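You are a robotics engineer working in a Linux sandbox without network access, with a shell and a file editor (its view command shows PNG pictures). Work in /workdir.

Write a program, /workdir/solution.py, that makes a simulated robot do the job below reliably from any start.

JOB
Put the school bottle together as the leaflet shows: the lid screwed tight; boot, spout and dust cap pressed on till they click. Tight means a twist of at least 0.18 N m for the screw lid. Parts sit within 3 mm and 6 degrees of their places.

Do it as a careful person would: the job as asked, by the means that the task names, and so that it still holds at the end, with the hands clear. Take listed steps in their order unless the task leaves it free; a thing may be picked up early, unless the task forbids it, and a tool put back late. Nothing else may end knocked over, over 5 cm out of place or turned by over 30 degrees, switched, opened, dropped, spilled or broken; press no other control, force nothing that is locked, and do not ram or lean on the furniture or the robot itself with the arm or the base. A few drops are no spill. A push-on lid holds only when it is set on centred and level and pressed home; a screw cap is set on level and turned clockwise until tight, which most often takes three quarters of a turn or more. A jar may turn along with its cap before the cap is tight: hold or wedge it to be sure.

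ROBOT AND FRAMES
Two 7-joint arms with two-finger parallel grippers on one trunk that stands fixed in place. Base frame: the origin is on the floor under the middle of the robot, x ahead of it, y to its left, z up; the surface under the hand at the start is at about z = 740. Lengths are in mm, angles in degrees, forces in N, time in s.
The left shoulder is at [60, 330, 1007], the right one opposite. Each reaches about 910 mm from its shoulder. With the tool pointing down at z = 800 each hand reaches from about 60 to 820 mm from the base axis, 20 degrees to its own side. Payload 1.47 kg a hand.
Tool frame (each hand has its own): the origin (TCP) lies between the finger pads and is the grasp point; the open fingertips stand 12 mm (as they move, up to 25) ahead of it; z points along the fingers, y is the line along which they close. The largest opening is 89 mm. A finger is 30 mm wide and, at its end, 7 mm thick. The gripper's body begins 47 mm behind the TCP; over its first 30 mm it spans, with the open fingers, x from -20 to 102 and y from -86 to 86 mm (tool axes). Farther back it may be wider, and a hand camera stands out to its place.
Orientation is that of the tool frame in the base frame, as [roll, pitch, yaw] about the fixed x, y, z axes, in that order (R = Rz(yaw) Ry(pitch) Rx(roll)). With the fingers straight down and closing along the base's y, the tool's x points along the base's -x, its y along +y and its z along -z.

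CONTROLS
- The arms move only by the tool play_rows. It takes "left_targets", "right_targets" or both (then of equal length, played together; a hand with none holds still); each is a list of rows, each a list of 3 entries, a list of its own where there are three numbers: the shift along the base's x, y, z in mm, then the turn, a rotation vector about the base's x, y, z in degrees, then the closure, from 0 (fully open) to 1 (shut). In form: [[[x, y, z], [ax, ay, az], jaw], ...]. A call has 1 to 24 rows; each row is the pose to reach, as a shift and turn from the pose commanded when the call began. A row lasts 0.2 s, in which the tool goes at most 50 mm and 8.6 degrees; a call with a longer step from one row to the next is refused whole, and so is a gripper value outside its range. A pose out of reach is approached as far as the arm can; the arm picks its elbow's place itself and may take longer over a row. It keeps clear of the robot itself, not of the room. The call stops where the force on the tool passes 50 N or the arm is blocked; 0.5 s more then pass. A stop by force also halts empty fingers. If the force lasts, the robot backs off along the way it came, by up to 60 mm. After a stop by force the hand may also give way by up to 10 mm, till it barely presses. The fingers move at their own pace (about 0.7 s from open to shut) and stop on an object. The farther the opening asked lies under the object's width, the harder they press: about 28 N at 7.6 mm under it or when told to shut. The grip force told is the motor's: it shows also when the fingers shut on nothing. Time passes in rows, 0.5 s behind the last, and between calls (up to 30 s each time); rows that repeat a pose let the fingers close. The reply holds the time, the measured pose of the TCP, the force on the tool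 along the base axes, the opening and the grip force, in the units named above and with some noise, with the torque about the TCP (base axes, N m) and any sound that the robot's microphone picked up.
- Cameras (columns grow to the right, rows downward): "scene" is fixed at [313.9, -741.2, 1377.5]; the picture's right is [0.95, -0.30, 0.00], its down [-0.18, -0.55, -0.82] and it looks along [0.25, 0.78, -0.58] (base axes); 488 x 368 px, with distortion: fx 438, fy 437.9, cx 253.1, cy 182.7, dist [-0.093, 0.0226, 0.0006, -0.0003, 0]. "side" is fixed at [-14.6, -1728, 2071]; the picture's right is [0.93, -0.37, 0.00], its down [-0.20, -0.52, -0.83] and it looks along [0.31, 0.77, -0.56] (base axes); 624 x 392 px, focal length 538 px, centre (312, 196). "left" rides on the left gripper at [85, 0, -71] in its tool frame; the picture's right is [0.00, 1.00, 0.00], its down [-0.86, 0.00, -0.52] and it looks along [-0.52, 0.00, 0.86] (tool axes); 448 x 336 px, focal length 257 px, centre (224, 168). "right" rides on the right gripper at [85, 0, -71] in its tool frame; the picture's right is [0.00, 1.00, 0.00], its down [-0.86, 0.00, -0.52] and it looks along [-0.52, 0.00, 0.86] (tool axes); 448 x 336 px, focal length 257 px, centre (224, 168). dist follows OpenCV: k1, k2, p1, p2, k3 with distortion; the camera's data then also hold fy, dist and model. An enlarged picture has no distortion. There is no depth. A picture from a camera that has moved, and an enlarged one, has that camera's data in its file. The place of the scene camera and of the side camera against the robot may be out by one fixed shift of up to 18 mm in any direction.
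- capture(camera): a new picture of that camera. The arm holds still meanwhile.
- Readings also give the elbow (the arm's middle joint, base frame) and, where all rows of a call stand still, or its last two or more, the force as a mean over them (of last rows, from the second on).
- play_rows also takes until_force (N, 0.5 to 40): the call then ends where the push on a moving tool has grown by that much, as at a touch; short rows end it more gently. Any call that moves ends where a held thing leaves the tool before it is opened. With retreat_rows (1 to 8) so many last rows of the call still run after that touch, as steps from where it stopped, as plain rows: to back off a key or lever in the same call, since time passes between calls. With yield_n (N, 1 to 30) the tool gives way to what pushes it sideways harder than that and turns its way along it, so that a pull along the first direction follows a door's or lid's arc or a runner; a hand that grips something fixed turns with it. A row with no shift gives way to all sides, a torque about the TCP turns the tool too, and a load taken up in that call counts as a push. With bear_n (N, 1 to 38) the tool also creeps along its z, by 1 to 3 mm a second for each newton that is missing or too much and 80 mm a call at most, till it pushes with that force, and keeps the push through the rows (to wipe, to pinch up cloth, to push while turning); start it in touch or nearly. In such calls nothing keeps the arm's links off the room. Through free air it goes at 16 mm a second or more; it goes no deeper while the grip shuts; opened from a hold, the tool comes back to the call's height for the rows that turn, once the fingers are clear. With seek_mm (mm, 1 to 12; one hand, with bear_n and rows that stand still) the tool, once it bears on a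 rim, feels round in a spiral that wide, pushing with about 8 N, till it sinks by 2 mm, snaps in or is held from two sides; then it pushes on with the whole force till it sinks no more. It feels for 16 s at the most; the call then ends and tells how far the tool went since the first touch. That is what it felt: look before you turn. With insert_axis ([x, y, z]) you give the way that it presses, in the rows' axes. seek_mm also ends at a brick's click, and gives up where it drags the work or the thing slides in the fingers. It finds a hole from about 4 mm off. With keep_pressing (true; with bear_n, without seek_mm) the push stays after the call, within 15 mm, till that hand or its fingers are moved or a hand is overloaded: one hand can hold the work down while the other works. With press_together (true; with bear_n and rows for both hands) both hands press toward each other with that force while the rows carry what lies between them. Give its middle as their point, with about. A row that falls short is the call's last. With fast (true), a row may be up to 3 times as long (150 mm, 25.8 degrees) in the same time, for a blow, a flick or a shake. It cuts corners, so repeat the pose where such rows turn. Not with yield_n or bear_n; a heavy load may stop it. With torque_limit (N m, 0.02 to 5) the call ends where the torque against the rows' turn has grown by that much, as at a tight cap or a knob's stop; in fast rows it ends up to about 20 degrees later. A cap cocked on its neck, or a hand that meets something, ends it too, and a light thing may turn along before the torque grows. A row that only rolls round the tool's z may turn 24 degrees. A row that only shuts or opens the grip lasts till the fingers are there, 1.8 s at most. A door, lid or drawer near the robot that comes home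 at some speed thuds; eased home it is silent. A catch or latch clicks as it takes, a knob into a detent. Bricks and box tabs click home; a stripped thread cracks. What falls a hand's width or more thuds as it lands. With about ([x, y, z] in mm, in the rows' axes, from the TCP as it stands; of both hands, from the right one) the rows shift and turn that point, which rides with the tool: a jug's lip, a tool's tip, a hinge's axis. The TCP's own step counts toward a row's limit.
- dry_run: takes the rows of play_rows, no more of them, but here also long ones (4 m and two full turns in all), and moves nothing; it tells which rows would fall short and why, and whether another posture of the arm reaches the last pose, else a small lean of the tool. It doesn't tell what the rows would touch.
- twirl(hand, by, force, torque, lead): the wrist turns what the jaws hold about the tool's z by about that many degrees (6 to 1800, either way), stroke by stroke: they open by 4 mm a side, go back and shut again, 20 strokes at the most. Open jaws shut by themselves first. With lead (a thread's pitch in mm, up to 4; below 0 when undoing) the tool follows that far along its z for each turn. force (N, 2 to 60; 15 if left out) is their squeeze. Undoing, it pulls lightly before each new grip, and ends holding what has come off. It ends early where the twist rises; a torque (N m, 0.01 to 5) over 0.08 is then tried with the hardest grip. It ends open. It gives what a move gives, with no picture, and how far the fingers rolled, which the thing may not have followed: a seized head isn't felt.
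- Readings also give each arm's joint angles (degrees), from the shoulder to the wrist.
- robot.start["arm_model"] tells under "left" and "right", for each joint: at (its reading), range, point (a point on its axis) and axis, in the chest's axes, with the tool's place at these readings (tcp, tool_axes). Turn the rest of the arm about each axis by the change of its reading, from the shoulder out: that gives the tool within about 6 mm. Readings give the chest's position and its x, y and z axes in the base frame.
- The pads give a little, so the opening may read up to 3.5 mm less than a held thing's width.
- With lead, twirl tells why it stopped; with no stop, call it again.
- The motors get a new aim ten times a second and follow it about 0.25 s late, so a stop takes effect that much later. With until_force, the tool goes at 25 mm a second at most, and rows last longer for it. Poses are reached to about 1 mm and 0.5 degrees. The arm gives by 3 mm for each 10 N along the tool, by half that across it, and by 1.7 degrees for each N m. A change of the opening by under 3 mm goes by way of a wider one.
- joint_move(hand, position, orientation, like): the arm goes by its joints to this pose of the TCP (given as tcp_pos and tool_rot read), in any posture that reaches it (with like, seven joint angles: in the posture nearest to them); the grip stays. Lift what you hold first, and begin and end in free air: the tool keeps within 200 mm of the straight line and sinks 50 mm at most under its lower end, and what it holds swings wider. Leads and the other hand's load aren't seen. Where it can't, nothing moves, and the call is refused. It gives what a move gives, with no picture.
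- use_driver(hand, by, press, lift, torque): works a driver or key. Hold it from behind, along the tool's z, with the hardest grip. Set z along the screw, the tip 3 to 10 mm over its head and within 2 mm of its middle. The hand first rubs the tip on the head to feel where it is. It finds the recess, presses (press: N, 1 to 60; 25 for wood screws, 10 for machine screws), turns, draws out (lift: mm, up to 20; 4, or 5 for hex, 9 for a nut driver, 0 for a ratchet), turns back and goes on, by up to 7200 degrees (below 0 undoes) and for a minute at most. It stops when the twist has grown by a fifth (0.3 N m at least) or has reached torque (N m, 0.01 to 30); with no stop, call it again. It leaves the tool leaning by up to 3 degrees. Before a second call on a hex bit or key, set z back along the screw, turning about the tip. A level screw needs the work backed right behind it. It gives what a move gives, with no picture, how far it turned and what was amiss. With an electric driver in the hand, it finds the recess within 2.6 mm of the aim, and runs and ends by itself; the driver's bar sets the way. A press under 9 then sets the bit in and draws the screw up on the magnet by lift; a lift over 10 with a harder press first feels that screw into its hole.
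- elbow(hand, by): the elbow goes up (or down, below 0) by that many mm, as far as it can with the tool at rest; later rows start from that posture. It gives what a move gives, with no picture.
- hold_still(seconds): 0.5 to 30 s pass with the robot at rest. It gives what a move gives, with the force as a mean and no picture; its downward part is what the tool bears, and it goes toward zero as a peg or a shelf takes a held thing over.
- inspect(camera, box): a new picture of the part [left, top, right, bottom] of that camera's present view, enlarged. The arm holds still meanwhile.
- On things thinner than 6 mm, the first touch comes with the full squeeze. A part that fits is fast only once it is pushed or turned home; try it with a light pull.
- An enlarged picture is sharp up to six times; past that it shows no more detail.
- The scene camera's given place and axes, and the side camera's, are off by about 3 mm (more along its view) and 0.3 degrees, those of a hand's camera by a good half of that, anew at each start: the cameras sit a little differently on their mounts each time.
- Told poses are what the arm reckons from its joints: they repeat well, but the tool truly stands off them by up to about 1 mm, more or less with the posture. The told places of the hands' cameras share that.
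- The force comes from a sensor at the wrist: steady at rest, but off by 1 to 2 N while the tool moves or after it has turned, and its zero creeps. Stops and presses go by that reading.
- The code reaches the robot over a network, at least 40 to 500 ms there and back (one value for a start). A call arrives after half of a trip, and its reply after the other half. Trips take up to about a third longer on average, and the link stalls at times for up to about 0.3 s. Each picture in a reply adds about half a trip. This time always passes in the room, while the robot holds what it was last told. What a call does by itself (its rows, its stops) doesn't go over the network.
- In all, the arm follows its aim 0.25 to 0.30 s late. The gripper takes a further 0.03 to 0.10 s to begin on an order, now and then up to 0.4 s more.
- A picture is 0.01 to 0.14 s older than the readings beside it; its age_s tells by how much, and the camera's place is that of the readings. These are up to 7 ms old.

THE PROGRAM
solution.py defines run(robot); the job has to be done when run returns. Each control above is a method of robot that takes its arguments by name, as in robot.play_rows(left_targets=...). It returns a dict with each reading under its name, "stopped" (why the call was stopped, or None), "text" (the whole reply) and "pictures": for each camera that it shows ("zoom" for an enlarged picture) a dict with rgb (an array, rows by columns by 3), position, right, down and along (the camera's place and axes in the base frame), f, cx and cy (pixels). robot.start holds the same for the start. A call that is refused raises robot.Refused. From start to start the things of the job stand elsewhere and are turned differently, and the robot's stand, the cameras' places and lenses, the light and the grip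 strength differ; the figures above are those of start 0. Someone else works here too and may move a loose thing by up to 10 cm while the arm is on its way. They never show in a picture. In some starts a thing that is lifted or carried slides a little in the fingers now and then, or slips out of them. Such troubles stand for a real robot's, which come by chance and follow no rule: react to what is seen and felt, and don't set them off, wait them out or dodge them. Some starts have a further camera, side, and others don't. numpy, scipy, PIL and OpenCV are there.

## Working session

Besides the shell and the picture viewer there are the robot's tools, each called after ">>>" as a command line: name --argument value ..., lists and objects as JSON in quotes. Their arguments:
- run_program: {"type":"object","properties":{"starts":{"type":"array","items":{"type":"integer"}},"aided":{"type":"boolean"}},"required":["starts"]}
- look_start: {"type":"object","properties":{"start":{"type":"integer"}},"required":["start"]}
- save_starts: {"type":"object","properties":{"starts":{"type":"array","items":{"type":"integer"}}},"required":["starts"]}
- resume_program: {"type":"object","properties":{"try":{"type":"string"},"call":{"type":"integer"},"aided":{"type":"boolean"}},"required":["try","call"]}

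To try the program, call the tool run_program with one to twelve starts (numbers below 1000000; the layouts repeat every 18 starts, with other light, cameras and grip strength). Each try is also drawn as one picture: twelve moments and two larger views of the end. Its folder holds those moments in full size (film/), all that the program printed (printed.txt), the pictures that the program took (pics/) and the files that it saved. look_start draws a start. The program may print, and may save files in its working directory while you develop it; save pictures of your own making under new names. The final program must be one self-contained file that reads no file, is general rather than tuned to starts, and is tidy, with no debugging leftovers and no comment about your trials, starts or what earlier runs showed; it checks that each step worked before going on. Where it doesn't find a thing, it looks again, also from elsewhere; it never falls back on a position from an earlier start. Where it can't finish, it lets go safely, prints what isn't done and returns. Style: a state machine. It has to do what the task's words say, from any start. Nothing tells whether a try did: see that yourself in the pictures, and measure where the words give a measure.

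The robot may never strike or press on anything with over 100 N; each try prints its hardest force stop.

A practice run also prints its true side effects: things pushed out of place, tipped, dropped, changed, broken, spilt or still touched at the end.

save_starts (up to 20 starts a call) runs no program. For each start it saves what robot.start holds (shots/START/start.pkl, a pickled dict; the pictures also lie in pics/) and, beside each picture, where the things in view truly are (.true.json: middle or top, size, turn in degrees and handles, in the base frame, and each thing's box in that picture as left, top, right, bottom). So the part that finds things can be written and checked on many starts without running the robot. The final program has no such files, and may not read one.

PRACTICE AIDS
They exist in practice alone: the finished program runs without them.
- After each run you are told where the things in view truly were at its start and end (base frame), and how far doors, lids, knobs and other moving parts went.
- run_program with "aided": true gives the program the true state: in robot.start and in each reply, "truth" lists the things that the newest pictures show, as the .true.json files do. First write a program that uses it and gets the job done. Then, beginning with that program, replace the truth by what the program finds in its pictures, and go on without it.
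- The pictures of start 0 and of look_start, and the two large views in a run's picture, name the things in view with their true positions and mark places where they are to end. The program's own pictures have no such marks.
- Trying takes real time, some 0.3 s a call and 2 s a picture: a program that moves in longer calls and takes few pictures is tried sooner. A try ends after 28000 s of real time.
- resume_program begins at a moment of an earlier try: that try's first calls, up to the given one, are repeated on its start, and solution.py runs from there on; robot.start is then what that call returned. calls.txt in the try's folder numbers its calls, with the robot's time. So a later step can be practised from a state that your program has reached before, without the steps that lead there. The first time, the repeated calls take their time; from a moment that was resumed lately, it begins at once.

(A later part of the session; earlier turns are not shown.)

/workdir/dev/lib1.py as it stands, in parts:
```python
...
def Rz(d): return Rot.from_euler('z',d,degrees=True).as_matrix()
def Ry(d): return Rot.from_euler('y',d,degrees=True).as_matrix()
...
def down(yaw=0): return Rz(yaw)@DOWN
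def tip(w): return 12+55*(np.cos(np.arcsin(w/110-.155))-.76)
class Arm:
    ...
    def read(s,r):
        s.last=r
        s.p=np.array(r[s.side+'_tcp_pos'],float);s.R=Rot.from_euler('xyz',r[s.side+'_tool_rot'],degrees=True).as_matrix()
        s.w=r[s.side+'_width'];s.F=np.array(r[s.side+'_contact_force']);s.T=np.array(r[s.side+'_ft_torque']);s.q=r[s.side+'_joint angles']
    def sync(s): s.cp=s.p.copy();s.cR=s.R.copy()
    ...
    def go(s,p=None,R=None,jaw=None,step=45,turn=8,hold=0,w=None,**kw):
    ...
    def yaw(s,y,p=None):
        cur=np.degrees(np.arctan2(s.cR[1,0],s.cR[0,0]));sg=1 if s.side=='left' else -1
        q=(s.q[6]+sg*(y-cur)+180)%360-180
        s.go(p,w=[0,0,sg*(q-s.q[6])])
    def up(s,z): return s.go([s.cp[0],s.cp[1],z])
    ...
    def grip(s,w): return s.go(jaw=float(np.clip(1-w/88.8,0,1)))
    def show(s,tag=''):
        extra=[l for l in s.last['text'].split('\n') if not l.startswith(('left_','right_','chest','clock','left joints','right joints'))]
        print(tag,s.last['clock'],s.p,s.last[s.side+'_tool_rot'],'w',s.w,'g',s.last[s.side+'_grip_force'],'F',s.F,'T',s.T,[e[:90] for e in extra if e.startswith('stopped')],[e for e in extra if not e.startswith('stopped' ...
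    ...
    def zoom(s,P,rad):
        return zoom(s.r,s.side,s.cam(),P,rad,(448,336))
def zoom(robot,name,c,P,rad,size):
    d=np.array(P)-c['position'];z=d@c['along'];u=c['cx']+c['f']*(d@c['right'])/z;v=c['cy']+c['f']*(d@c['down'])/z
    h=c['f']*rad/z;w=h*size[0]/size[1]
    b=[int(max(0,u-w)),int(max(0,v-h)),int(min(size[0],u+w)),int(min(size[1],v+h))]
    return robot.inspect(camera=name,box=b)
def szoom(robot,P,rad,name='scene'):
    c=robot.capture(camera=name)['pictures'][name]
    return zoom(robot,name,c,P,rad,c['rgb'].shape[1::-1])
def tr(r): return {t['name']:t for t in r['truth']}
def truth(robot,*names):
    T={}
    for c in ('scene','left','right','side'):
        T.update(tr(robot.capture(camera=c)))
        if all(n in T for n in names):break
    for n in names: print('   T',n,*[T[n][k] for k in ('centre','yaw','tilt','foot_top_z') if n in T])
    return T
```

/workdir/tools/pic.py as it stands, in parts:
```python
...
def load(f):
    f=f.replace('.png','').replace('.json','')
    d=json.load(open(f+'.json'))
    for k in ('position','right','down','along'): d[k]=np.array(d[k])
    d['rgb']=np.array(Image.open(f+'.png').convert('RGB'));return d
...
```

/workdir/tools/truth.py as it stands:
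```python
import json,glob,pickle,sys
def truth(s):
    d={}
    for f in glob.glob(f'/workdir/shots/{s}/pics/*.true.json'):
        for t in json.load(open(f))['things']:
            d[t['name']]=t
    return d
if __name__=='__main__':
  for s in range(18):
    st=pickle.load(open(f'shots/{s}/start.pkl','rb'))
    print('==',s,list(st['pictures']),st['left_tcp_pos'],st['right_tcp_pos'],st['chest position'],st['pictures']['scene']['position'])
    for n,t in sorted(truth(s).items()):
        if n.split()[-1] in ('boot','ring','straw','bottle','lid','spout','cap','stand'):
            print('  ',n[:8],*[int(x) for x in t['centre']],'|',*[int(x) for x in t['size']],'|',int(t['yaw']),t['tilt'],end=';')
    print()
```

View /workdir/start0/pics/000_scene.png

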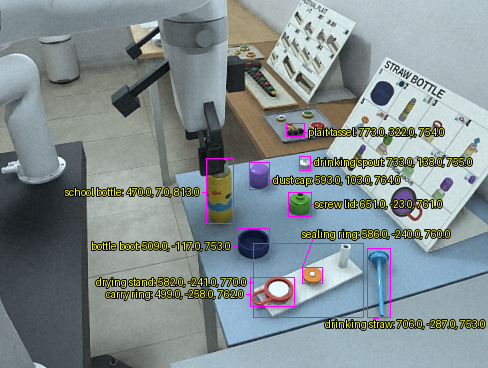

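```bash
cd /workdir && python3 tools/truth.py; cat dev/e4.py dev/e5.py dev/e6.py; cat runs/008_start7/calls.txt | tail -20; python3 -c "
import pickle
st=pickle.load(open('shots/0/start.pkl','rb'))
import pprint; pprint.pprint(st['arm_model'],width=200); print(st.keys())"
```

```text
== 0 ['scene', 'right', 'left', 'side'] [431.0, 169.1, 1004.2] [396.6, -237.4, 1073.0] [0.1, -0.0, 1007.0] [ 313.9 -741.2 1377.5]
   bottle b 509 -117 753 | 64 64 26 | 25 0;   carry ri 499 -258 762 | 82 54 8 | -168 0;   drinking 733 138 755 | 28 28 31 | 54 0;   drinking 706 -287 753 | 41 41 151 | 151 83;   drying s 582 -241 770 | 70 210 60 | -78 0;   dust cap 593 103 764 | 50 50 48 | -29 0;   school b 470 7 813 | 56 56 146 | 119 0;   screw li 651 -23 761 | 52 52 41 | 154 0;   sealing  586 -240 760 | 38 38 4 | 102 0;
== 1 ['scene', 'right', 'left', 'side'] [394.3, 241.7, 1059.3] [450.3, -106.1, 988.7] [-0.0, 0.1, 1007.0] [ 844.4 -352.8 1562.8]
   bottle b 642 37 753 | 64 64 26 | 27 0;   carry ri 538 -63 762 | 82 54 8 | 164 0;   drinking 385 245 755 | 28 28 31 | 141 0;   drinking 414 -16 753 | 41 41 151 | 170 83;   drying s 619 -86 770 | 70 210 60 | -106 0;   dust cap 545 258 764 | 50 50 48 | -87 0;   school b 607 143 813 | 56 56 146 | 6 0;   screw li 499 142 761 | 52 52 41 | -14 0;   sealing  624 -87 760 | 38 38 4 | 74 0;
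== 2 ['scene', 'right', 'left', 'side'] [437.1, 151.7, 1023.9] [375.1, -115.5, 1070.6] [0.0, -0.0, 1006.9] [ 316.7 -628.  1468.2]
   bottle b 490 66 753 | 64 64 26 | -67 0;   carry ri 400 -262 762 | 82 54 8 | 169 0;   drinking 743 108 755 | 28 28 31 | 179 0;   drinking 706 0 753 | 41 41 151 | 22 83;   drying s 483 -279 770 | 70 210 60 | -101 0;   dust cap 612 -113 764 | 50 50 48 | -155 0;   school b 444 -108 813 | 56 56 146 | 134 0;   screw li 600 28 761 | 52 52 41 | 132 0;   sealing  487 -280 760 | 38 38 4 | 79 0;
== 3 ['scene', 'right', 'left', 'side'] [379.3, 98.6, 1084.4] [382.7, -260.8, 1088.9] [0.1, -0.1, 1006.9] [ 184.3  507.6 1306.8]
   bottle b 488 103 753 | 64 64 26 | -91 0;   carry ri 489 -260 762 | 82 54 8 | -180 0;   drinking 470 -110 755 | 28 28 31 | 7 0;   drinking 481 -351 753 | 41 41 151 | -81 83;   drying s 573 -260 770 | 70 210 60 | -90 0;   dust cap 555 -148 764 | 50 50 48 | 178 0;   school b 606 -63 813 | 56 56 146 | 45 0;   screw li 585 34 761 | 52 52 41 | 174 0;   sealing  578 -260 760 | 38 38 4 | 90 0;
== 4 ['scene', 'right', 'left', 'side'] [385.6, 67.7, 1072.3] [448.7, -231.2, 1003.0] [0.1, -0.0, 1007.0] [ 233.   441.4 1491.9]
   bottle b 472 -43 753 | 64 64 26 | 139 0;   carry ri 407 -211 762 | 82 54 8 | -171 0;   drinking 605 8 755 | 28 28 31 | -143 0;   drinking 696 -98 753 | 41 41 151 | 158 83;   drying s 490 -197 770 | 70 210 60 | -81 0;   dust cap 572 -66 764 | 50 50 48 | 174 0;   school b 752 -250 813 | 56 56 146 | -86 0;   screw li 638 123 761 | 52 52 41 | -106 0;   sealing  495 -197 760 | 38 38 4 | 99 0;
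== 5 ['scene', 'right', 'left', 'side'] [374.8, 114.7, 1084.6] [372.1, -274.2, 1071.7] [-0.2, -0.2, 1007.0] [ 253.2  600.7 1411.4]
   bottle b 346 -198 753 | 64 64 26 | 107 0;   carry ri 452 -179 762 | 82 54 8 | -180 0;   drinking 587 -41 755 | 28 28 31 | -49 0;   drinking 339 -46 751 | 41 41 151 | 62 81;   drying s 536 -178 770 | 70 210 60 | -90 0;   dust cap 413 176 764 | 50 50 48 | -66 0;   school b 567 171 813 | 56 56 146 | 177 0;   screw li 338 63 761 | 52 52 41 | -39 0;   sealing  541 -178 760 | 38 38 4 | 90 0;
== 6 ['scene', 'right', 'left', 'side'] [392.8, 244.6, 1089.5] [509.1, -92.4, 1032.5] [-0.0, -0.1, 1007.0] [ 388.4 -568.2 1441.3]
   bottle b 439 237 753 | 64 64 26 | 26 0;   carry ri 450 -145 762 | 82 54 8 | -175 0;   drinking 617 116 755 | 28 28 31 | 74 0;   drinking 634 -118 753 | 41 41 151 | -130 83;   drying s 534 -137 770 | 70 210 60 | -85 0;   dust cap 554 87 764 | 50 50 48 | 176 0;   school b 433 4 813 | 56 56 146 | 104 0;   screw li 718 15 761 | 52 52 41 | 169 0;   sealing  539 -136 760 | 38 38 4 | 95 0;
== 7 ['scene', 'right', 'left', 'side'] [383.5, 258.9, 1070.0] [444.3, -130.9, 980.7] [-0.1, -0.1, 1006.9] [ 404.9  715.3 1345.5]
   bottle b 492 42 753 | 64 64 26 | 83 0;   carry ri 434 -107 762 | 82 54 8 | 174 0;   drinking 531 197 755 | 28 28 31 | 2 0;   drinking 608 33 753 | 41 41 151 | -144 83;   drying s 518 -115 770 | 70 210 60 | -96 0;   dust cap 361 50 764 | 50 50 48 | -52 0;   school b 671 237 813 | 56 56 146 | 154 0;   screw li 682 -73 761 | 52 52 41 | -71 0;   sealing  523 -116 760 | 38 38 4 | 84 0;
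== 8 ['scene', 'right', 'left', 'side'] [428.7, 173.1, 1072.5] [432.9, -162.5, 1018.7] [0.1, -0.1, 1006.9] [ 670.7  451.1 1583.3]
   bottle b 478 146 753 | 64 64 26 | -139 0;   carry ri 474 -141 762 | 82 54 8 | -166 0;   drinking 360 3 755 | 28 28 31 | -51 0;   drinking 628 -153 763 | 41 41 151 | 50 93;   drying s 555 -120 770 | 70 210 60 | -76 0;   dust cap 671 53 764 | 50 50 48 | 119 0;   school b 494 -4 813 | 56 56 146 | -87 0;   screw li 586 87 761 | 52 52 41 | 155 0;   sealing  560 -119 760 | 38 38 4 | 105 0;
== 9 ['scene', 'right', 'left', 'side'] [448.2, 117.1, 1023.3] [411.5, -311.1, 1065.9] [-0.0, -0.2, 1006.9] [ 770.1  565.8 1819.8]
   bottle b 626 -70 753 | 64 64 26 | 135 0;   carry ri 486 -201 762 | 82 54 8 | 180 0;   drinking 480 50 755 | 28 28 31 | -135 0;   drinking 419 -270 753 | 41 41 151 | 65 83;   drying s 570 -201 770 | 70 210 60 | -90 0;   dust cap 483 128 764 | 50 50 48 | -43 0;   school b 513 -94 813 | 56 56 146 | -152 0;   screw li 430 -40 761 | 52 52 41 | -2 0;   sealing  575 -201 760 | 38 38 4 | 90 0;
== 10 ['scene', 'right', 'left', 'side'] [409.5, 215.8, 1085.0] [441.5, -138.6, 1038.9] [0.0, -0.2, 1007.2] [ 471.4  654.3 1435.9]
   bottle b 551 87 753 | 64 64 26 | 147 0;   carry ri 423 -40 762 | 82 54 8 | -175 0;   drinking 496 163 755 | 28 28 31 | 81 0;   drinking 689 -118 753 | 41 41 151 | 41 83;   drying s 507 -33 770 | 70 210 60 | -85 0;   dust cap 408 93 764 | 50 50 48 | 32 0;   school b 693 69 813 | 56 56 146 | 131 0;   screw li 707 202 761 | 52 52 41 | -133 0;   sealing  512 -33 760 | 38 38 4 | 95 0;
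== 11 ['scene', 'right', 'left', 'side'] [480.4, 273.4, 1011.0] [433.0, -163.9, 1038.0] [-0.1, -0.0, 1007.1] [ 302.6 -932.  1613.1]
   bottle b 522 64 753 | 64 64 26 | 153 0;   carry ri 507 -174 762 | 82 54 8 | 172 0;   drinking 470 191 755 | 28 28 31 | -177 0;   drinking 394 -126 753 | 41 41 151 | 16 83;   drying s 590 -185 770 | 70 210 60 | -98 0;   dust cap 615 156 764 | 50 50 48 | 10 0;   school b 643 -45 813 | 56 56 146 | 102 0;   screw li 431 48 761 | 52 52 41 | -16 0;   sealing  595 -186 760 | 38 38 4 | 82 0;
== 12 ['scene', 'right', 'left', 'side'] [400.2, 232.4, 1084.4] [444.2, -130.4, 1039.5] [-0.0, 0.0, 1007.1] [  12.6  908.3 1497.7]
   bottle b 550 201 753 | 64 64 26 | 167 0;   carry ri 426 -136 762 | 82 54 8 | -158 0;   drinking 461 94 755 | 28 28 31 | 29 0;   drinking 724 42 753 | 41 41 151 | 0 83;   drying s 504 -104 770 | 70 210 60 | -68 0;   dust cap 684 184 764 | 50 50 48 | 104 0;   school b 557 30 813 | 56 56 146 | -100 0;   screw li 423 178 761 | 52 52 41 | -180 0;   sealing  509 -102 760 | 38 38 4 | 112 0;
== 13 ['scene', 'right', 'left', 'side'] [570.1, 231.3, 991.5] [416.4, -201.9, 1067.6] [-0.1, 0.0, 1007.0] [ -85.7  430.4 1410.6]
   bottle b 623 -68 753 | 64 64 26 | 98 0;   carry ri 476 -222 762 | 82 54 8 | -166 0;   drinking 362 138 755 | 28 28 31 | 121 0;   drinking 385 -111 753 | 41 41 151 | -51 83;   drying s 558 -202 770 | 70 210 60 | -76 0;   dust cap 337 28 764 | 50 50 48 | 110 0;   school b 582 47 813 | 56 56 146 | 84 0;   screw li 441 39 761 | 52 52 41 | -161 0;   sealing  563 -200 760 | 38 38 4 | 104 0;
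== 14 ['scene', 'right', 'left', 'side'] [435.1, 157.8, 1018.9] [443.6, -132.3, 1061.6] [0.0, 0.1, 1006.9] [ 396.5 -592.6 1532.7]
   bottle b 426 133 753 | 64 64 26 | 48 0;   carry ri 561 -117 762 | 82 54 8 | 144 0;   drinking 700 38 755 | 28 28 31 | -90 0;   drinking 673 -242 753 | 41 41 151 | 83 83;   drying s 629 -166 770 | 70 210 60 | -126 0;   dust cap 634 138 764 | 50 50 48 | -25 0;   school b 497 37 813 | 56 56 146 | -103 0;   screw li 409 -119 761 | 52 52 41 | -119 0;   sealing  633 -169 760 | 38 38 4 | 54 0;
== 15 ['scene', 'right', 'left', 'side'] [453.0, 94.7, 986.3] [466.5, -359.3, 984.1] [0.1, -0.0, 1007.1] [  17.8 -483.9 1540.1]
   bottle b 415 -25 753 | 64 64 26 | -71 0;   carry ri 449 -178 762 | 82 54 8 | -180 0;   drinking 488 -44 755 | 28 28 31 | -81 0;   drinking 496 -280 753 | 41 41 151 | -34 83;   drying s 533 -178 770 | 70 210 60 | -90 0;   dust cap 604 40 764 | 50 50 48 | 72 0;   school b 586 -45 813 | 56 56 146 | 72 0;   screw li 425 90 761 | 52 52 41 | -118 0;   sealing  538 -178 760 | 38 38 4 | 90 0;
== 16 ['scene', 'right', 'left', 'side'] [480.6, 412.6, 1072.6] [460.1, -50.0, 1011.4] [0.3, -0.0, 1007.0] [ 322.5 -485.6 1429.1]
   bottle b 446 262 753 | 64 64 26 | -93 0;   carry ri 424 -67 762 | 82 54 8 | 177 0;   drinking 547 9 755 | 28 28 31 | 119 0;   drinking 550 156 753 | 41 41 151 | 30 83;   drying s 508 -72 770 | 70 210 60 | -93 0;   dust cap 677 114 764 | 50 50 48 | 127 0;   school b 688 251 813 | 56 56 146 | 60 0;   screw li 420 80 761 | 52 52 41 | -91 0;   sealing  513 -72 760 | 38 38 4 | 87 0;
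== 17 ['scene', 'right', 'left', 'side'] [414.5, 206.0, 1026.8] [499.2, -254.1, 983.2] [-0.1, 0.1, 1007.0] [ 619.9  418.4 1572.9]
   bottle b 617 -61 753 | 64 64 26 | 3 0;   carry ri 489 -160 762 | 82 54 8 | -180 0;   drinking 391 173 755 | 28 28 31 | -26 0;   drinking 485 -268 753 | 41 41 151 | 117 83;   drying s 573 -160 770 | 70 210 60 | -90 0;   dust cap 539 97 764 | 50 50 48 | 74 0;   school b 683 84 813 | 56 56 146 | -14 0;   screw li 446 32 761 | 52 52 41 | -40 0;   sealing  578 -160 760 | 38 38 4 | 90 0;
def run(robot):
    L=Arm(robot,'left');R=Arm(robot,'right');S=np.array([493.2,41.3])
    def at(xy,z): return [xy[0],xy[1],z]
    R.go([400,-300,1050])
    h=np.radians(76);e=np.radians(7);a=np.array([np.cos(h)*np.cos(e),np.sin(h)*np.cos(e),np.sin(e)]);c=np.array([645,54,753.])
    g=c+76*a
    L.up(1040);L.yaw(76,at(g,1040));L.grip(28)
    Rg=down(76)@Ry(7);print(Rg[:,0],a)
    p=g-Rg[:,2]*15
    L.go(p-Rg[:,2]*50,Rg);L.zoom(g,50);L.go(p,step=5,until_force=4);L.show();L.grip(0);L.show('grip');L.zoom(g,50);L.up(1040);L.show();robot.capture(camera='left');truth(robot,'drinking straw')
    L.go([550,150,1080],down(90))
    Rv=np.array([[0,0,1.],[-1,0,0],[0,-1,0]]).T
    print(robot.dry_run(left_targets=[[[0,0,0],list(rv(Rv@L.cR.T)),1]])['text'])
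    L.yaw(-90);L.go(None,Rv);L.show('horizontal');print(L.q)
    L.sync();L.go([S[0],S[1]+15,1060]);L.show();print(L.q);truth(robot,'drinking straw');robot.capture(camera='left')
    L.go([S[0],S[1]+15,935],step=5,until_force=4);L.show();robot.capture(camera='left');L.go([S[0],S[1]+15,900],step=2,until_force=3);L.show();print(L.q);robot.capture(camera='side');truth(robot,'drinking straw')
    L.grip(25);L.go(L.cp+[0,10,40]);L.sync();L.go([500,150,1050]);L.go(None,down(-90));L.go([400,300,1050]);truth(robot,'drinking straw','school bottle')
    c=[523,-116]
    R.yaw(-6,at(c,1000));R.grip(55);R.up(830);z=757.5+tip(38);R.up(z);R.grip(0);R.show('grip')
    R.up(960);R.show();R.zoom(at(c,940),30)
    R.go(at(S,960));R.go(at(S,z+130),step=2,until_force=3);R.show('touch');R.grip(50);R.up(980);R.sync();R.zoom(at(S,890),40);truth(robot,'sealing ring','school bottle')
    c=[682,-73]
    R.yaw(130,at(c,1000));R.grip(70);R.up(840);R.zoom(at(c,762),40);z=746+tip(52);R.up(z);R.grip(0);R.show('grip');R.up(980);R.zoom(at(c,970),40);truth(robot,'screw lid')
    R.go(at(S,980));R.up(945);R.fix(at(S,945),down(130));R.go(at(S,890),step=2,until_force=4);R.show('touch');truth(robot,'screw lid','school bottle')
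def run(robot):
    L=Arm(robot,'left');R=Arm(robot,'right');S=np.array([493.4,41.0])
    def at(xy,z): return [xy[0],xy[1],z]
    def st(tag):
        T=tr(robot.capture(camera='scene'));l=T['screw lid'];b=T['school bottle']
        print(tag,R.p,R.last['right_tool_rot'][2],R.F,R.T[2],'lid',l['foot_top_z'][0],l['yaw'],'bot',b['foot_top_z'][0],b['yaw'],b['centre'][:2],[x[:70] for x in R.last['text'].split('\n') if not x.startswith(('left','right_','right j','chest','clock'))])
    R.go(at(S,922));st('s')
    for z in np.arange(920,905,-1.):
        R.go(at(S,z));st(z)
        if R.F[2]>4:break
    for i in range(30):
        R.rows([[[0,0,0],[0,0,-10*k],1] for k in (1,2,3)],bear_n=12,torque_limit=.3);st('turn')
        if R.last['stopped'] or R.q[6]>140:break
    print(R.q)
def run(robot):
    L=Arm(robot,'left');R=Arm(robot,'right');S=np.array([493.4,41.0])
    def at(xy,z): return [xy[0],xy[1],z]
    def st(tag,n='screw lid',A=R):
        T=tr(robot.capture(camera='scene'));T.update(tr(robot.capture(camera='side')));l=T[n];b=T['school bottle']
        print(tag,A.p,A.last[A.side+'_tool_rot'][2],A.F,A.T[2],n[-4:],l['foot_top_z'][0],l['yaw'],'bot',b['foot_top_z'][0],b['yaw'],b['centre'][:2],[x[:170] for x in A.last['text'].split('\n') if not x.startswith(('left_','left j','right_','right j','chest','clock'))])
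    truth(robot,'drinking straw','sealing ring')
    st('s');R.go(at(R.p,908),step=1);st('d')
    for i in range(30):
        R.rows([[[0,0,0],[0,0,-10*k],1] for k in range(1,7)],bear_n=8,torque_limit=.25);st('turn')
        if R.last['stopped'] or abs(R.T[2])>.06:break
        if R.q[6]>100:
            R.go(R.p+[0,0,2]);R.grip(64);R.sync();R.go(w=[0,0,240]);R.grip(0)
    R.go(R.p+[0,0,2]);R.grip(64);R.sync();R.go(w=[0,0,R.q[6]+120]);R.grip(0)
    for b in (8,15,25,35):
        R.rows([[[0,0,0],[0,0,0],1]]*6+[[[0,0,0],[0,0,-2*k],1] for k in range(1,13)],bear_n=b,torque_limit=.3);st('tight%d'%b)
    R.go(R.p+[0,0,5]);R.grip(64);st('open');R.sync();S=R.p[:2].copy();R.up(1000);R.go([400,-300,1050])
    for n,c,w,zt,z1 in (('drinking spout',[531,197],28,742,908),('dust cap',[361,50],50,758,903)):
        L.sync();L.yaw(-90,at(c,1030));L.grip(w+16);z=zt+tip(w);L.up(z+40);L.zoom(at(c,760),w);L.up(z);L.grip(0);L.up(1030);L.zoom(L.p-[0,0,15],w);L.go(at(S,1030));z+=z1-740;L.up(z+15);L.fix(at(S,z+15),down(-90))
        L.go(at(S,z-5),step=1,until_force=3);st('touch',n,L)
        for b in (4,8,14,22):
            L.rows([[[0,0,0],[0,0,0],1]]*5,bear_n=b);st('bear%d'%b,n,L)
        L.go(L.p+[0,0,4]);st('unload',n,L);L.grip(w+12);L.sync();L.up(1030);st('off',n,L);L.zoom(at(S,900),50)
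155 197.7 s play_rows
156 198.8 s play_rows
157 199.1 s inspect
158 199.1 s capture
159 203.1 s play_rows
160 203.9 s play_rows
161 205.1 s play_rows
162 206.4 s play_rows
163 206.5 s inspect
164 208.3 s play_rows
165 210.0 s play_rows
166 211.7 s play_rows
167 211.7 s inspect
168 211.8 s capture
169 213.6 s play_rows
170 214.5 s play_rows
171 215.3 s play_rows
172 216.1 s play_rows
173 220.0 s play_rows
174 220.1 s capture
{'left': {'at': [38.96, -14.2, -14.14, 125.16, -3.56, 68.64, -153.21],
          'axis': [[0.0, 0.0, -1.0], [0.6288, 0.7776, 0.0], [0.1908, -0.1543, -0.9694], [0.4256, 0.9029, -0.0599], [-0.833, 0.4168, 0.3638], [0.4467, 0.8947, -0.0022], [0.0006, 0.0021, 1.0]],
          'point': [[60.0, 330.0, 0.0], [60.0, 330.0, 0.0], [4.1, 375.2, 284.0], [50.5, 354.1, 296.5], [363.2, 203.3, 244.0], [363.2, 203.3, 244.0], [431.2, 169.1, 147.0]],
          'range': [[-175.0, 175.0], [-116.0, 118.0], [-175.0, 175.0], [-3.0, 181.0], [-175.0, 175.0], [-95.0, 178.0], [-175.0, 175.0]],
          'slides': [False, False, False, False, False, False, False],
          'tcp': [431.1, 168.8, -2.8],
          'tool_axes': [[-1.0, -0.0045, 0.0007], [-0.0045, 1.0, -0.0021], [-0.0006, -0.0021, -1.0]]},
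 'right': {'at': [76.4, -39.14, -43.04, 122.34, -25.52, 88.52, -138.96],
           'axis': [[0.0, 0.0, 1.0], [-0.972, 0.2351, 0.0], [-0.1484, -0.6136, 0.7756], [-0.5859, 0.6864, 0.4309], [0.7525, 0.6581, -0.025], [-0.6583, 0.7528, 0.0001], [0.0004, 0.0006, -1.0]],
           'point': [[60.0, -330.0, 0.0], [60.0, -330.0, 0.0], [16.5, -509.8, 227.2], [58.3, -489.3, 251.5], [339.4, -287.9, 312.8], [339.4, -287.9, 312.8], [396.6, -237.8, 215.9]],
           'range': [[-175.0, 175.0], [-116.0, 118.0], [-175.0, 175.0], [-3.0, 181.0], [-175.0, 175.0], [-95.0, 178.0], [-175.0, 175.0]],
           'slides': [False, False, False, False, False, False, False],
           'tcp': [396.7, -237.7, 66.1],
           'tool_axes': [[-1.0, -0.0023, -0.0004], [-0.0023, 1.0, 0.0006], [0.0004, 0.0006, -1.0]]}}
dict_keys(['stopped', 'text', 'clock', 'left_tcp_pos', 'left_tool_rot', 'left_contact_force', 'left_ft_torque', 'left_width', 'left_grip_force', 'left_joint angles', 'left_elbow', 'right_tcp_pos', 'right_tool_rot', 'right_contact_force', 'right_ft_torque', 'right_width', 'right_grip_force', 'right_joint angles', 'right_elbow', 'chest position', 'chest axes', 'pictures', 'arm_model'])
```

```bash
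cd /workdir && cat dev/e3.py; cat runs/007_start7/printed.txt | cut -c1-260 | head -70; cat runs/008_start7/printed.txt | cut -c1-260 | head -50
```

```text
def run(robot):
    L=Arm(robot,'left');R=Arm(robot,'right');S=np.array([493.2,41.3])
    def at(xy,z): return [xy[0],xy[1],z]
    c=[447.9,-108.5]
    R.yaw(-6,at(c,1000));R.grip(70);R.up(840);R.zoom(at(c,762),60);z=757.5+tip(54);R.up(z);R.grip(0);R.show('grip')
    R.up(950);R.show();R.zoom(at(c,930),60);truth(robot,'carry ring')
    R.go(at(S,950));R.up(z+138);R.show('above');R.go(at(S,z+105),step=2,until_force=3);R.show('touch');R.grip(66);R.up(960);R.zoom(at(S,880),60);truth(robot,'carry ring','school bottle')
    h=np.radians(126);e=np.radians(7);a=np.array([np.cos(h)*np.cos(e),np.sin(h)*np.cos(e),np.sin(e)]);c=np.array([608,33,753.])
    g=c+74*a
    R.yaw(36,at(g,960));R.up(900);R.zoom(c+50*a,35);R.zoom(c,80);R.up(960)
    R.yaw(126,at(g,960));R.grip(28)
    robot.capture(camera='scene')
    R.yaw(-54,at(g,960))
    Rg=down(-54)@Ry(-7);print(Rg[:,0],a)
    p=g-Rg[:,2]*15
    R.go(at(p,960),Rg);R.go(p+[0,0,30]);R.zoom(g,50);R.go(p,step=5,until_force=4);R.show();R.grip(0);R.show('grip');R.zoom(g,50);R.up(1000);R.show();robot.capture(camera='right');truth(robot,'drinking straw')
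    R.go([500,-100,1080],down(-54));R.yaw(-90)
    Rv=np.array([[0,0,-1.],[-1,0,0],[0,1,0]]).T
    R.go([500,-100,1080],Rv);R.show('horizontal');print(R.q)
    R.go([S[0],S[1]-15,1060]);R.show();print(R.q);truth(robot,'drinking straw');robot.capture(camera='right');robot.capture(camera='side')
    R.go([S[0],S[1]-15,930],step=5,until_force=4);R.show();robot.capture(camera='right');R.go([S[0],S[1]-15,900],step=2,until_force=3);R.show();print(R.q);robot.capture(camera='side');robot.capture(camera='right');truth(robot,'drinking straw')
    R.grip(25);R.go(R.cp+[0,-10,40]);R.go([450,-100,1050]);R.go(None,down(-90));truth(robot,'drinking straw','school bottle')
    c=[523,-116]
    R.yaw(-6,at(c,1000));R.grip(55);R.up(830);R.zoom(at(c,762),30);z=757.5+tip(38);R.up(z);R.grip(0);R.show('grip')
    R.up(960);R.show();R.zoom(at(c,940),30);truth(robot,'sealing ring')
    R.go(at(S,960));R.show('above');R.go(at(S,z+130),step=2,until_force=3);R.show('touch');R.grip(50);R.up(980);R.zoom(at(S,890),40);truth(robot,'sealing ring','school bottle')
grip 69.0 [ 447.5 -109.1  779.7] [179.8, 0.1, -5.9] w 53.9 g 27.9 F [-3.6  3.9  1.1] T [-0.59 -0.54  0.  ] [] []
 70.5 [ 447.3 -108.9  950. ] [179.8, 0.1, -5.9] w 53.6 g 26.6 F [-3.9  3.9  1. ] T [-0.59 -0.58 -0.01] [] []
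   T carry ring [434.0, -106.0, 933.0] 168.0 1 [928.0, 938.0]
above 73.0 [492.9  41.3 917.5] [179.9, 0.0, -5.9] w 53.6 g 27.2 F [-3.6  3.8  1. ] T [-0.58 -0.54  0.  ] [] []
touch 76.9 [493.   41.7 888.6] [-180.0, 0.0, -5.9] w 53.6 g 26.9 F [-0.1  0.   0.6] T [ 0.   -0.01  0.  ] ['stopped in row 17 (right hand): the force on the tool changed by as much as was asked; the'] []
   T carry ring [480.0, 45.0, 871.0] 167.0 0 [867.0, 875.0]
   T school bottle [493.0, 41.0, 818.0] 157.0 0 [745.0, 891.0]
[ 0.58 -0.8  -0.12] [-0.58  0.8   0.12]
 99.5 [565.1  92.1 789.4] [-179.9, 6.9, -54.3] w 27.6 g 0.3 F [0.7 0.1 0.4] T [0.   0.06 0.  ] ['stopped in row 6 (right hand): the force on the tool changed by as much as was asked; the '] []
grip 101.4 [565.4  89.7 788.9] [-179.9, 7.0, -54.3] w 0.0 g 22.7 F [-0.3  0.1 -0.1] T [-0.02 -0.04  0.  ] [] []
 103.2 [565.5  89.9 999.8] [-179.8, 6.9, -54.3] w 0.0 g 22.6 F [-0.2  0.1  0.4] T [-0.02 -0.02  0.  ] [] []
   T drinking straw [645.0, 54.0, 753.0] 166.0 83 [717.0, 790.0]
horizontal 112.0 [ 501.2 -101.8 1079.8] [-85.5, 89.9, 4.4] w 0.0 g 22.7 F [-0.4 -2.9 -0.8] T [ 0.12 -0.01 -0.05] [] []
[6.8, 4.3, -9.9, 126.6, 88.7, 92.7, 48.8]
 113.1 [ 494.4   24.8 1059.2] [-92.5, 89.9, -2.5] w 0.0 g 22.8 F [-0.3 -3.1 -0.9] T [ 0.14 -0.01 -0.06] [] []
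[16.2, 8.0, -0.4, 125.2, 100.9, 78.6, 45.6]
   T drinking straw [645.0, 54.0, 753.0] 166.0 83 [717.0, 790.0]
 119.8 [493.8  24.9 929.3] [-98.1, 89.9, -8.2] w 0.0 g 23.1 F [-0.1  0.1 -0.2] T [ 0.03 -0.01 -0.01] [] []
 123.3 [493.7  24.9 905.9] [-108.9, 89.9, -18.9] w 0.0 g 21.9 F [-0.1 -0.3  1. ] T [-0.03  0.01  0.01] ['stopped in row 15 (right hand): the force on the tool changed by as much as was asked; the'] []
[14.8, 28.3, 0.4, 123.8, 103.3, 82.8, 26.8]
   T drinking straw [645.0, 54.0, 753.0] 166.0 83 [717.0, 790.0]
   T drinking straw [645.0, 54.0, 753.0] 166.0 83 [717.0, 790.0]
   T school bottle [493.0, 41.0, 818.0] 157.0 0 [745.0, 891.0]
grip 138.4 [ 523.3 -116.3  781.2] [179.9, 0.3, -6.0] w 38.1 g 28.2 F [0.  3.2 1. ] T [-0.48  0.    0.  ] [] []
 139.8 [ 523.3 -116.5  959.5] [179.9, 0.4, -6.0] w 38.1 g 28.3 F [0.1 3.2 0.1] T [-0.5   0.03  0.  ] [] []
   T sealing ring [523.0, -116.0, 940.0] 84.0 1 [937.0, 942.0]
above 141.5 [492.8  41.1 959.8] [179.9, 0.3, -6.0] w 38.1 g 27.9 F [0.  3.  0.8] T [-0.45  0.01 -0.01] [] []
touch 147.2 [493.7  41.1 914.9] [179.8, 0.3, -6.0] w 38.1 g 28.2 F [0.  0.3 0.7] T [-0.06  0.02  0.01] ['stopped in row 24 (right hand): the force on the tool changed by as much as was asked; the'] []
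   T sealing ring [493.0, 41.0, 893.0] 84.0 0 [891.0, 896.0]
   T school bottle [493.0, 41.0, 818.0] 157.0 0 [745.0, 891.0]
[0.24 0.96 0.12] [0.24 0.96 0.12]
 144.8 [662.4 125.5 777.5] [179.9, -7.1, 76.1] w 27.6 g 0.0 F [ 0.2 -0.1  0.3] T [0.01 0.03 0.  ] [] []
grip 146.0 [662.3 125.4 777.5] [179.9, -7.1, 76.1] w 11.5 g 27.3 F [ 0.2 -0.2  0.1] T [0.02 0.02 0.  ] [] []
 148.6 [ 663.6  124.4 1039.6] [179.9, -7.1, 76.1] w 11.5 g 27.6 F [0.2 0.  0. ] T [0.   0.03 0.  ] [] []
   T drinking straw [645.0, 53.0, 1015.0] -10.0 83 [978.0, 1052.0]
every row is in reach
horizontal 160.0 [ 550.4  150.4 1080.3] [-61.6, -90.0, 151.7] w 11.5 g 27.8 F [-1.2 -2.  -0.6] T [-0.12 -0.01  0.13] [] []
[20.9, 15.7, -33.1, 114.9, 89.7, 103.9, -128.9]
 161.1 [ 492.8   56.  1059.9] [-105.8, -90.0, -164.2] w 11.5 g 28.2 F [-1.  -1.6 -0.9] T [-0.13 -0.01  0.1 ] [] []
[29.7, 5.7, -26.4, 128.8, 94.2, 89.3, -133.7]
   T drinking straw [492.0, 38.0, 983.0] -147.0 2 [907.0, 1060.0]
 167.4 [493.2  55.7 935. ] [-117.0, -90.0, -153.1] w 11.5 g 27.9 F [-0.1 -0.2 -0.1] T [0.01 0.   0.01] [] []
 170.2 [492.6  55.6 918.5] [68.6, -90.0, 21.3] w 11.5 g 28.4 F [ 0.1 -0.1 -0.1] T [ 0.01  0.   -0.02] ['stopped in row 11 (left hand): the force on the tool changed by as much as was asked; the '] []
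[27.9, 26.9, -25.8, 127.7, 99.4, 97.9, -151.1]
   T drinking straw [493.0, 39.0, 837.0] -146.0 1 [761.0, 913.0]
   T drinking straw [493.0, 40.0, 837.0] -146.0 0 [761.0, 912.0]
   T school bottle [493.0, 41.0, 818.0] 156.0 0 [745.0, 891.0]
grip 187.8 [ 522.7 -116.7  781.3] [179.8, 0.0, -6.0] w 38.1 g 27.6 F [-0.1  3.4  0.6] T [-0.52 -0.01  0.01] [] []
 189.9 [ 523.1 -115.6  959. ] [179.8, 0.0, -6.0] w 38.1 g 28.0 F [-0.3  3.3  0.8] T [-0.5  -0.04  0.01] [] []
touch 196.7 [493.4  41.9 918.2] [179.8, 0.0, -6.0] w 38.1 g 27.3 F [0.3 0.2 0.9] T [-0.05  0.03  0.02] ['stopped in row 24 (right hand): the force on the tool changed by as much as was asked; the'] []
   T sealing ring [494.0, 41.0, 896.0] 84.0 0 [894.0, 899.0]
   T school bottle [493.0, 41.0, 818.0] 156.0 0 [745.0, 891.0]
grip 210.0 [682.3 -73.6 768.5] [180.0, 0.2, 130.2] w 51.1 g 27.8 F [ 1.9 -1.9 -1.1] T [0.3  0.29 0.02] [] []
   T screw lid [682.0, -73.0, 973.0] -70.0 0 [952.0, 994.0]
  fix [-0.2  0.6  0.4] [-0.14  0.01  0.1 ]
  fix [ 0.3 -0.9 -0.7] [-0.14  0.01 -0.  ]
touch 220.0 [493.7  40.7 916.4] [-179.9, 0.1, 130.1] w 51.1 g 28.1 F [-0.1  0.1 -2. ] T [-0.01 -0.02  0.  ] ['stopped in row 17 (right hand): the force on the tool changed by as much as was asked; the'] []
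   T screw lid [493.0, 41.0, 908.0] -70.0 0 [888.0, 929.0]
   T school bottle [493.0, 41.0, 823.0] 156.0 0 [750.0, 896.0]
```

```bash
cd /workdir && cat > dev/e8.py <<'EOF'
def run(robot):
    L=Arm(robot,'left');R=Arm(robot,'right');S=np.array([492.,42.])
    def at(xy,z): return [xy[0],xy[1],z]
    def st(tag,n,A):
        T=tr(robot.capture(camera='scene'))
        if n not in T or 'school bottle' not in T:T.update(tr(robot.capture(camera='side')))
        l=T.get(n);b=T.get('school bottle')
        print(tag,A.last['clock'],A.p,A.last[A.side+'_tool_rot'][2],'w',A.w,A.F,A.T[2],n[-4:],l and (l['foot_top_z'][0],l['yaw'],l['tilt']),'bot',b and (b['foot_top_z'][0],b['yaw'],b['centre'][:2]),[x[:400] for x in A.last['text'].split('\n') if not x.startswith(('left_','left j','right_','right j','chest','clock'))])
    def press(A,n,z0,z1,F):
        A.go(at(S,z0));A.go(hold=2);f0=A.F[2]
        for z in np.arange(z0-1.5,z1,-1.5):
            A.go(at(S,z));h=[x for x in A.last['text'].split('\n') if x.startswith('heard')]
            print('    ',n,z,A.p,round(A.F[2]-f0,1),h)
            if A.F[2]-f0>F:break
        st('pressed',n,A)
        A.go(at(S,A.p[2]+.5))
    R.go([400,-300,1050])
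    c=[671,237];L.yaw(-90,at(c,1000));L.up(862);L.grip(0);L.up(950);L.go(at(S,950));press(L,'school bottle',880,850,10);L.grip(75);L.up(1040)
    L.go([450,300,1050])
    c=[447.9,-108.5]
    R.yaw(174,at(c,1000));R.grip(70);z=757.5+tip(54);R.up(z);R.grip(0);R.up(950);R.yaw(-90);R.go(at(S,950));R.up(z+138);press(R,'carry ring',z+116,z+100,2);R.grip(66);R.up(1000)
    R.go([400,-300,1050])
    h=np.radians(126);e=np.radians(7);a=np.array([np.cos(h)*np.cos(e),np.sin(h)*np.cos(e),np.sin(e)]);c=np.array([608,33,753.])
    g=c+76*a
    L.yaw(126,at(g,1040));L.grip(28)
    Rg=down(126)@Ry(7)
    p=g-Rg[:,2]*15
    L.go(p-Rg[:,2]*50,Rg);L.zoom(g,50);L.go(p,step=5,until_force=4);L.show();L.grip(0);L.show('grip');L.up(1040)
    L.go([550,150,1080],down(90))
    Rv=np.array([[0,0,1.],[-1,0,0],[0,-1,0]]).T
    L.yaw(-90);L.go(None,Rv)
    L.sync();L.go([S[0],S[1]+17,1060]);L.go([S[0],S[1]+17,935],step=5,until_force=4);L.show();L.go([S[0],S[1]+16,914],step=2);L.show()
    L.grip(25);L.go(L.cp+[0,10,40]);L.sync();L.go([500,150,1050]);L.go(None,down(-90));L.go([400,300,1050]);truth(robot,'drinking straw','school bottle')
    c=[523,-116]
    R.yaw(-6,at(c,1000));R.grip(55);R.up(830);z=757.5+tip(38);R.up(z);R.grip(0);R.show('grip')
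    R.up(960);R.go(at(S,960));press(R,'sealing ring',z+143,z+128,2);R.grip(50);R.up(980)
    c=[682,-73]
    R.yaw(130,at(c,1000));R.grip(70);z=746+tip(52);R.up(z);R.grip(0);R.show('grip');R.up(980)
    R.go(at(S,980));press(R,'screw lid',z+152,z+130,4);R.grip(70);R.up(1000);st('set','screw lid',R)
    c,s=np.cos(np.radians(25)),np.sin(np.radians(25))
    for az in (-70,):
        d=Rz(az)[:,0];tz=c*d-s*np.array([0,0,1]);tx=-s*d-c*np.array([0,0,1]);Rh=np.column_stack([tx,np.cross(tz,tx),tz])
        P=np.array(at(S,820))-12.8*tz
        L.grip(88);L.yaw(az+180,at(P-60*d,1000));L.go(None,Rh);L.go(P-60*d);L.show('pre');print(L.q);L.go(P,step=10);L.show('at');print(L.q);robot.capture(camera='left');L.grip(0);L.show('hold');st('held','screw lid',L)
    R.up(z+143);robot.capture(camera='side')
    for i in range(3):
        r=robot.twirl(hand='right',by=720,force=15,torque=.3,lead=4);R.read(r);L.read(r);R.sync();st('twirl','screw lid',R);L.show();print(R.q)
        if 'twist' in r['text']:break
    R.grip(0);st('regrip','screw lid',R)
    for i in range(10):
        R.go(w=[0,0,-1]);L.read(R.last);st('tw','screw lid',R);print('     L',L.T,L.F)
    R.grip(70);R.sync();R.up(1000);R.go([400,-300,1050]);L.grip(88);L.go(L.cp-60*d);L.up(1030);L.go(None,down(az+180))
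    S=np.array(truth(robot,'screw lid')['screw lid']['centre'][:2])
    for n,c,w,zt,z1 in (('drinking spout',[531,197],28,742.5,909),('dust cap',[361,50],50,756,903)):
        L.sync();L.yaw(-90,at(c,1030));L.grip(w+16);z=zt+tip(w);L.up(z+40);L.up(z);L.grip(0);L.up(1030);L.go(at(S,1030));z+=z1-740;L.up(z+30)
        press(L,n,z+12,z-20,15);L.grip(w+12);L.sync();L.up(1030);st('off',n,L);L.zoom(at(S,900),50)
    szoom(robot,at(S,850),130)
EOF
cat dev/lib1.py dev/e8.py > solution.py
```

```text
(no output)
```

>>> run_program --starts '[7]' --aided true

```text
start 7: the program ran to its end; ended at 301 s after 218 calls; force stops 0; side effects: none; picture: runs/012_start7/film.png
truly, at the start (base frame, mm): bottle boot middle [492.0, 42.0, 753.0], turned 83.0 degrees; carry ring middle [434.0, -107.0, 762.0], turned 174.0 degrees; drinking straw middle [608.0, 33.0, 753.0], turned -144.0 degrees; sealing ring middle [523.0, -116.0, 760.0], turned 84.0 degrees; school bottle middle [671.0, 237.0, 813.0], turned 154.0 degrees; screw lid middle [682.0, -73.0, 761.0], turned -71.0 degrees; drinking spout middle [531.0, 197.0, 755.0], turned 2.0 degrees; dust cap middle [361.0, 50.0, 764.0], turned -52.0 degrees; drying stand middle [518.0, -115.0, 770.0], turned -96.0 degrees
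truly, at the end (base frame, mm): bottle boot middle [485.0, 43.0, 753.0], turned 74.0 degrees; carry ring middle [479.0, 31.0, 871.0], turned -117.0 degrees; drinking straw middle [608.0, 33.0, 753.0], turned -144.0 degrees; school bottle middle [485.0, 43.0, 818.0], turned 142.0 degrees; screw lid middle [485.0, 43.0, 896.0], turned -34.0 degrees; drinking spout middle [489.0, 282.0, 755.0], turned 5.0 degrees; dust cap middle [485.0, 43.0, 925.0], turned -52.0 degrees; drying stand middle [516.0, -117.0, 770.0], turned -96.0 degrees; bottle leaflet middle [866.0, 19.0, 873.0], turned -93.0 degrees
.0, [486.0, 42.0]) []
     L [-0.01 -0.15 -0.88] [2.5 1.6 3.8]
   T screw lid [485.0, 42.0, 896.0] -34.0 0 [875.0, 916.0]
     drinking spout 946.9268158675434 [484.8  41.8 947.4] 0.3 []
     drinking spout 945.4268158675434 [484.3  42.  946.2] 0.1 []
     drinking spout 943.9268158675434 [484.3  41.9 945. ] 0.1 []
     drinking spout 942.4268158675434 [485.3  42.3 943. ] 0.3 []
     drinking spout 940.9268158675434 [485.3  42.1 941.9] 0.0 []
     drinking spout 939.4268158675434 [485.6  42.  941.5] 2.8 []
     drinking spout 937.9268158675434 [485.5  41.7 941.4] 4.6 []
     drinking spout 936.4268158675434 [485.5  41.5 941.3] 5.9 []
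     drinking spout 934.9268158675434 [486.   41.6 941.2] 8.8 []
     drinking spout 933.4268158675434 [486.3  41.4 941.2] 10.4 []
     drinking spout 931.9268158675434 [487.1  40.8 941.1] 12.8 []
     drinking spout 930.4268158675434 [487.1  40.5 941.1] 14.4 []
     drinking spout 928.9268158675434 [487.5  40.6 941.2] 15.9 []
pressed 267.9 [487.5  40.6 941.2] -90.4 w 0.0 [-0.9  3.3 16. ] 0.03 pout (740.0, 5.0, 0) bot (745.0, 142.0, [486.0, 41.0]) []
off 270.9 [ 485.1   42.4 1028.9] -90.5 w 40.0 [ 1.2  1.3 -0.3] 0.01 pout (740.0, 5.0, 0) bot (745.0, 142.0, [486.0, 41.0]) []
     dust cap 952.1745116699527 [484.7  41.9 953.1] 0.1 []
     dust cap 950.6745116699527 [484.5  41.9 950.7] 0.0 []
     dust cap 949.1745116699527 [484.6  41.7 949.9] 0.0 []
     dust cap 947.6745116699527 [484.5  42.  948.6] 0.1 []
     dust cap 946.1745116699527 [484.6  41.9 946.2] 0.3 []
     dust cap 944.6745116699527 [484.6  41.7 945.3] 0.5 []
     dust cap 943.1745116699527 [484.8  41.5 944.8] 1.9 []
     dust cap 941.6745116699527 [485.   41.2 944. ] 3.0 []
     dust cap 940.1745116699527 [484.8  41.7 941.1] 1.9 []
     dust cap 938.6745116699527 [485.1  41.2 940.9] 3.6 []
     dust cap 937.1745116699527 [485.5  40.9 940.7] 5.5 []
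     dust cap 935.6745116699527 [485.6  40.9 940.6] 7.3 []
     dust cap 934.1745116699527 [485.5  41.  940.5] 9.2 []
     dust cap 932.6745116699527 [486.   40.8 940.3] 10.7 []
     dust cap 931.1745116699527 [486.6  40.5 940.2] 11.8 []
     dust cap 929.6745116699527 [486.1  40.  939.7] 14.9 ['heard: snap']
     dust cap 928.1745116699527 [486.5  40.2 939.7] 16.8 []
pressed 297.7 [486.5  40.2 939.7] -89.8 w 49.6 [-1.2  2.  16.8] 0.02  cap (900.0, -52.0, 0) bot (745.0, 142.0, [487.0, 41.0]) []
off 300.5 [ 484.5   41.7 1029.1] -89.8 w 62.3 [ 1.2  1.3 -0.3] 0.02  cap (900.0, -52.0, 0) bot (745.0, 142.0, [485.0, 43.0]) []
```

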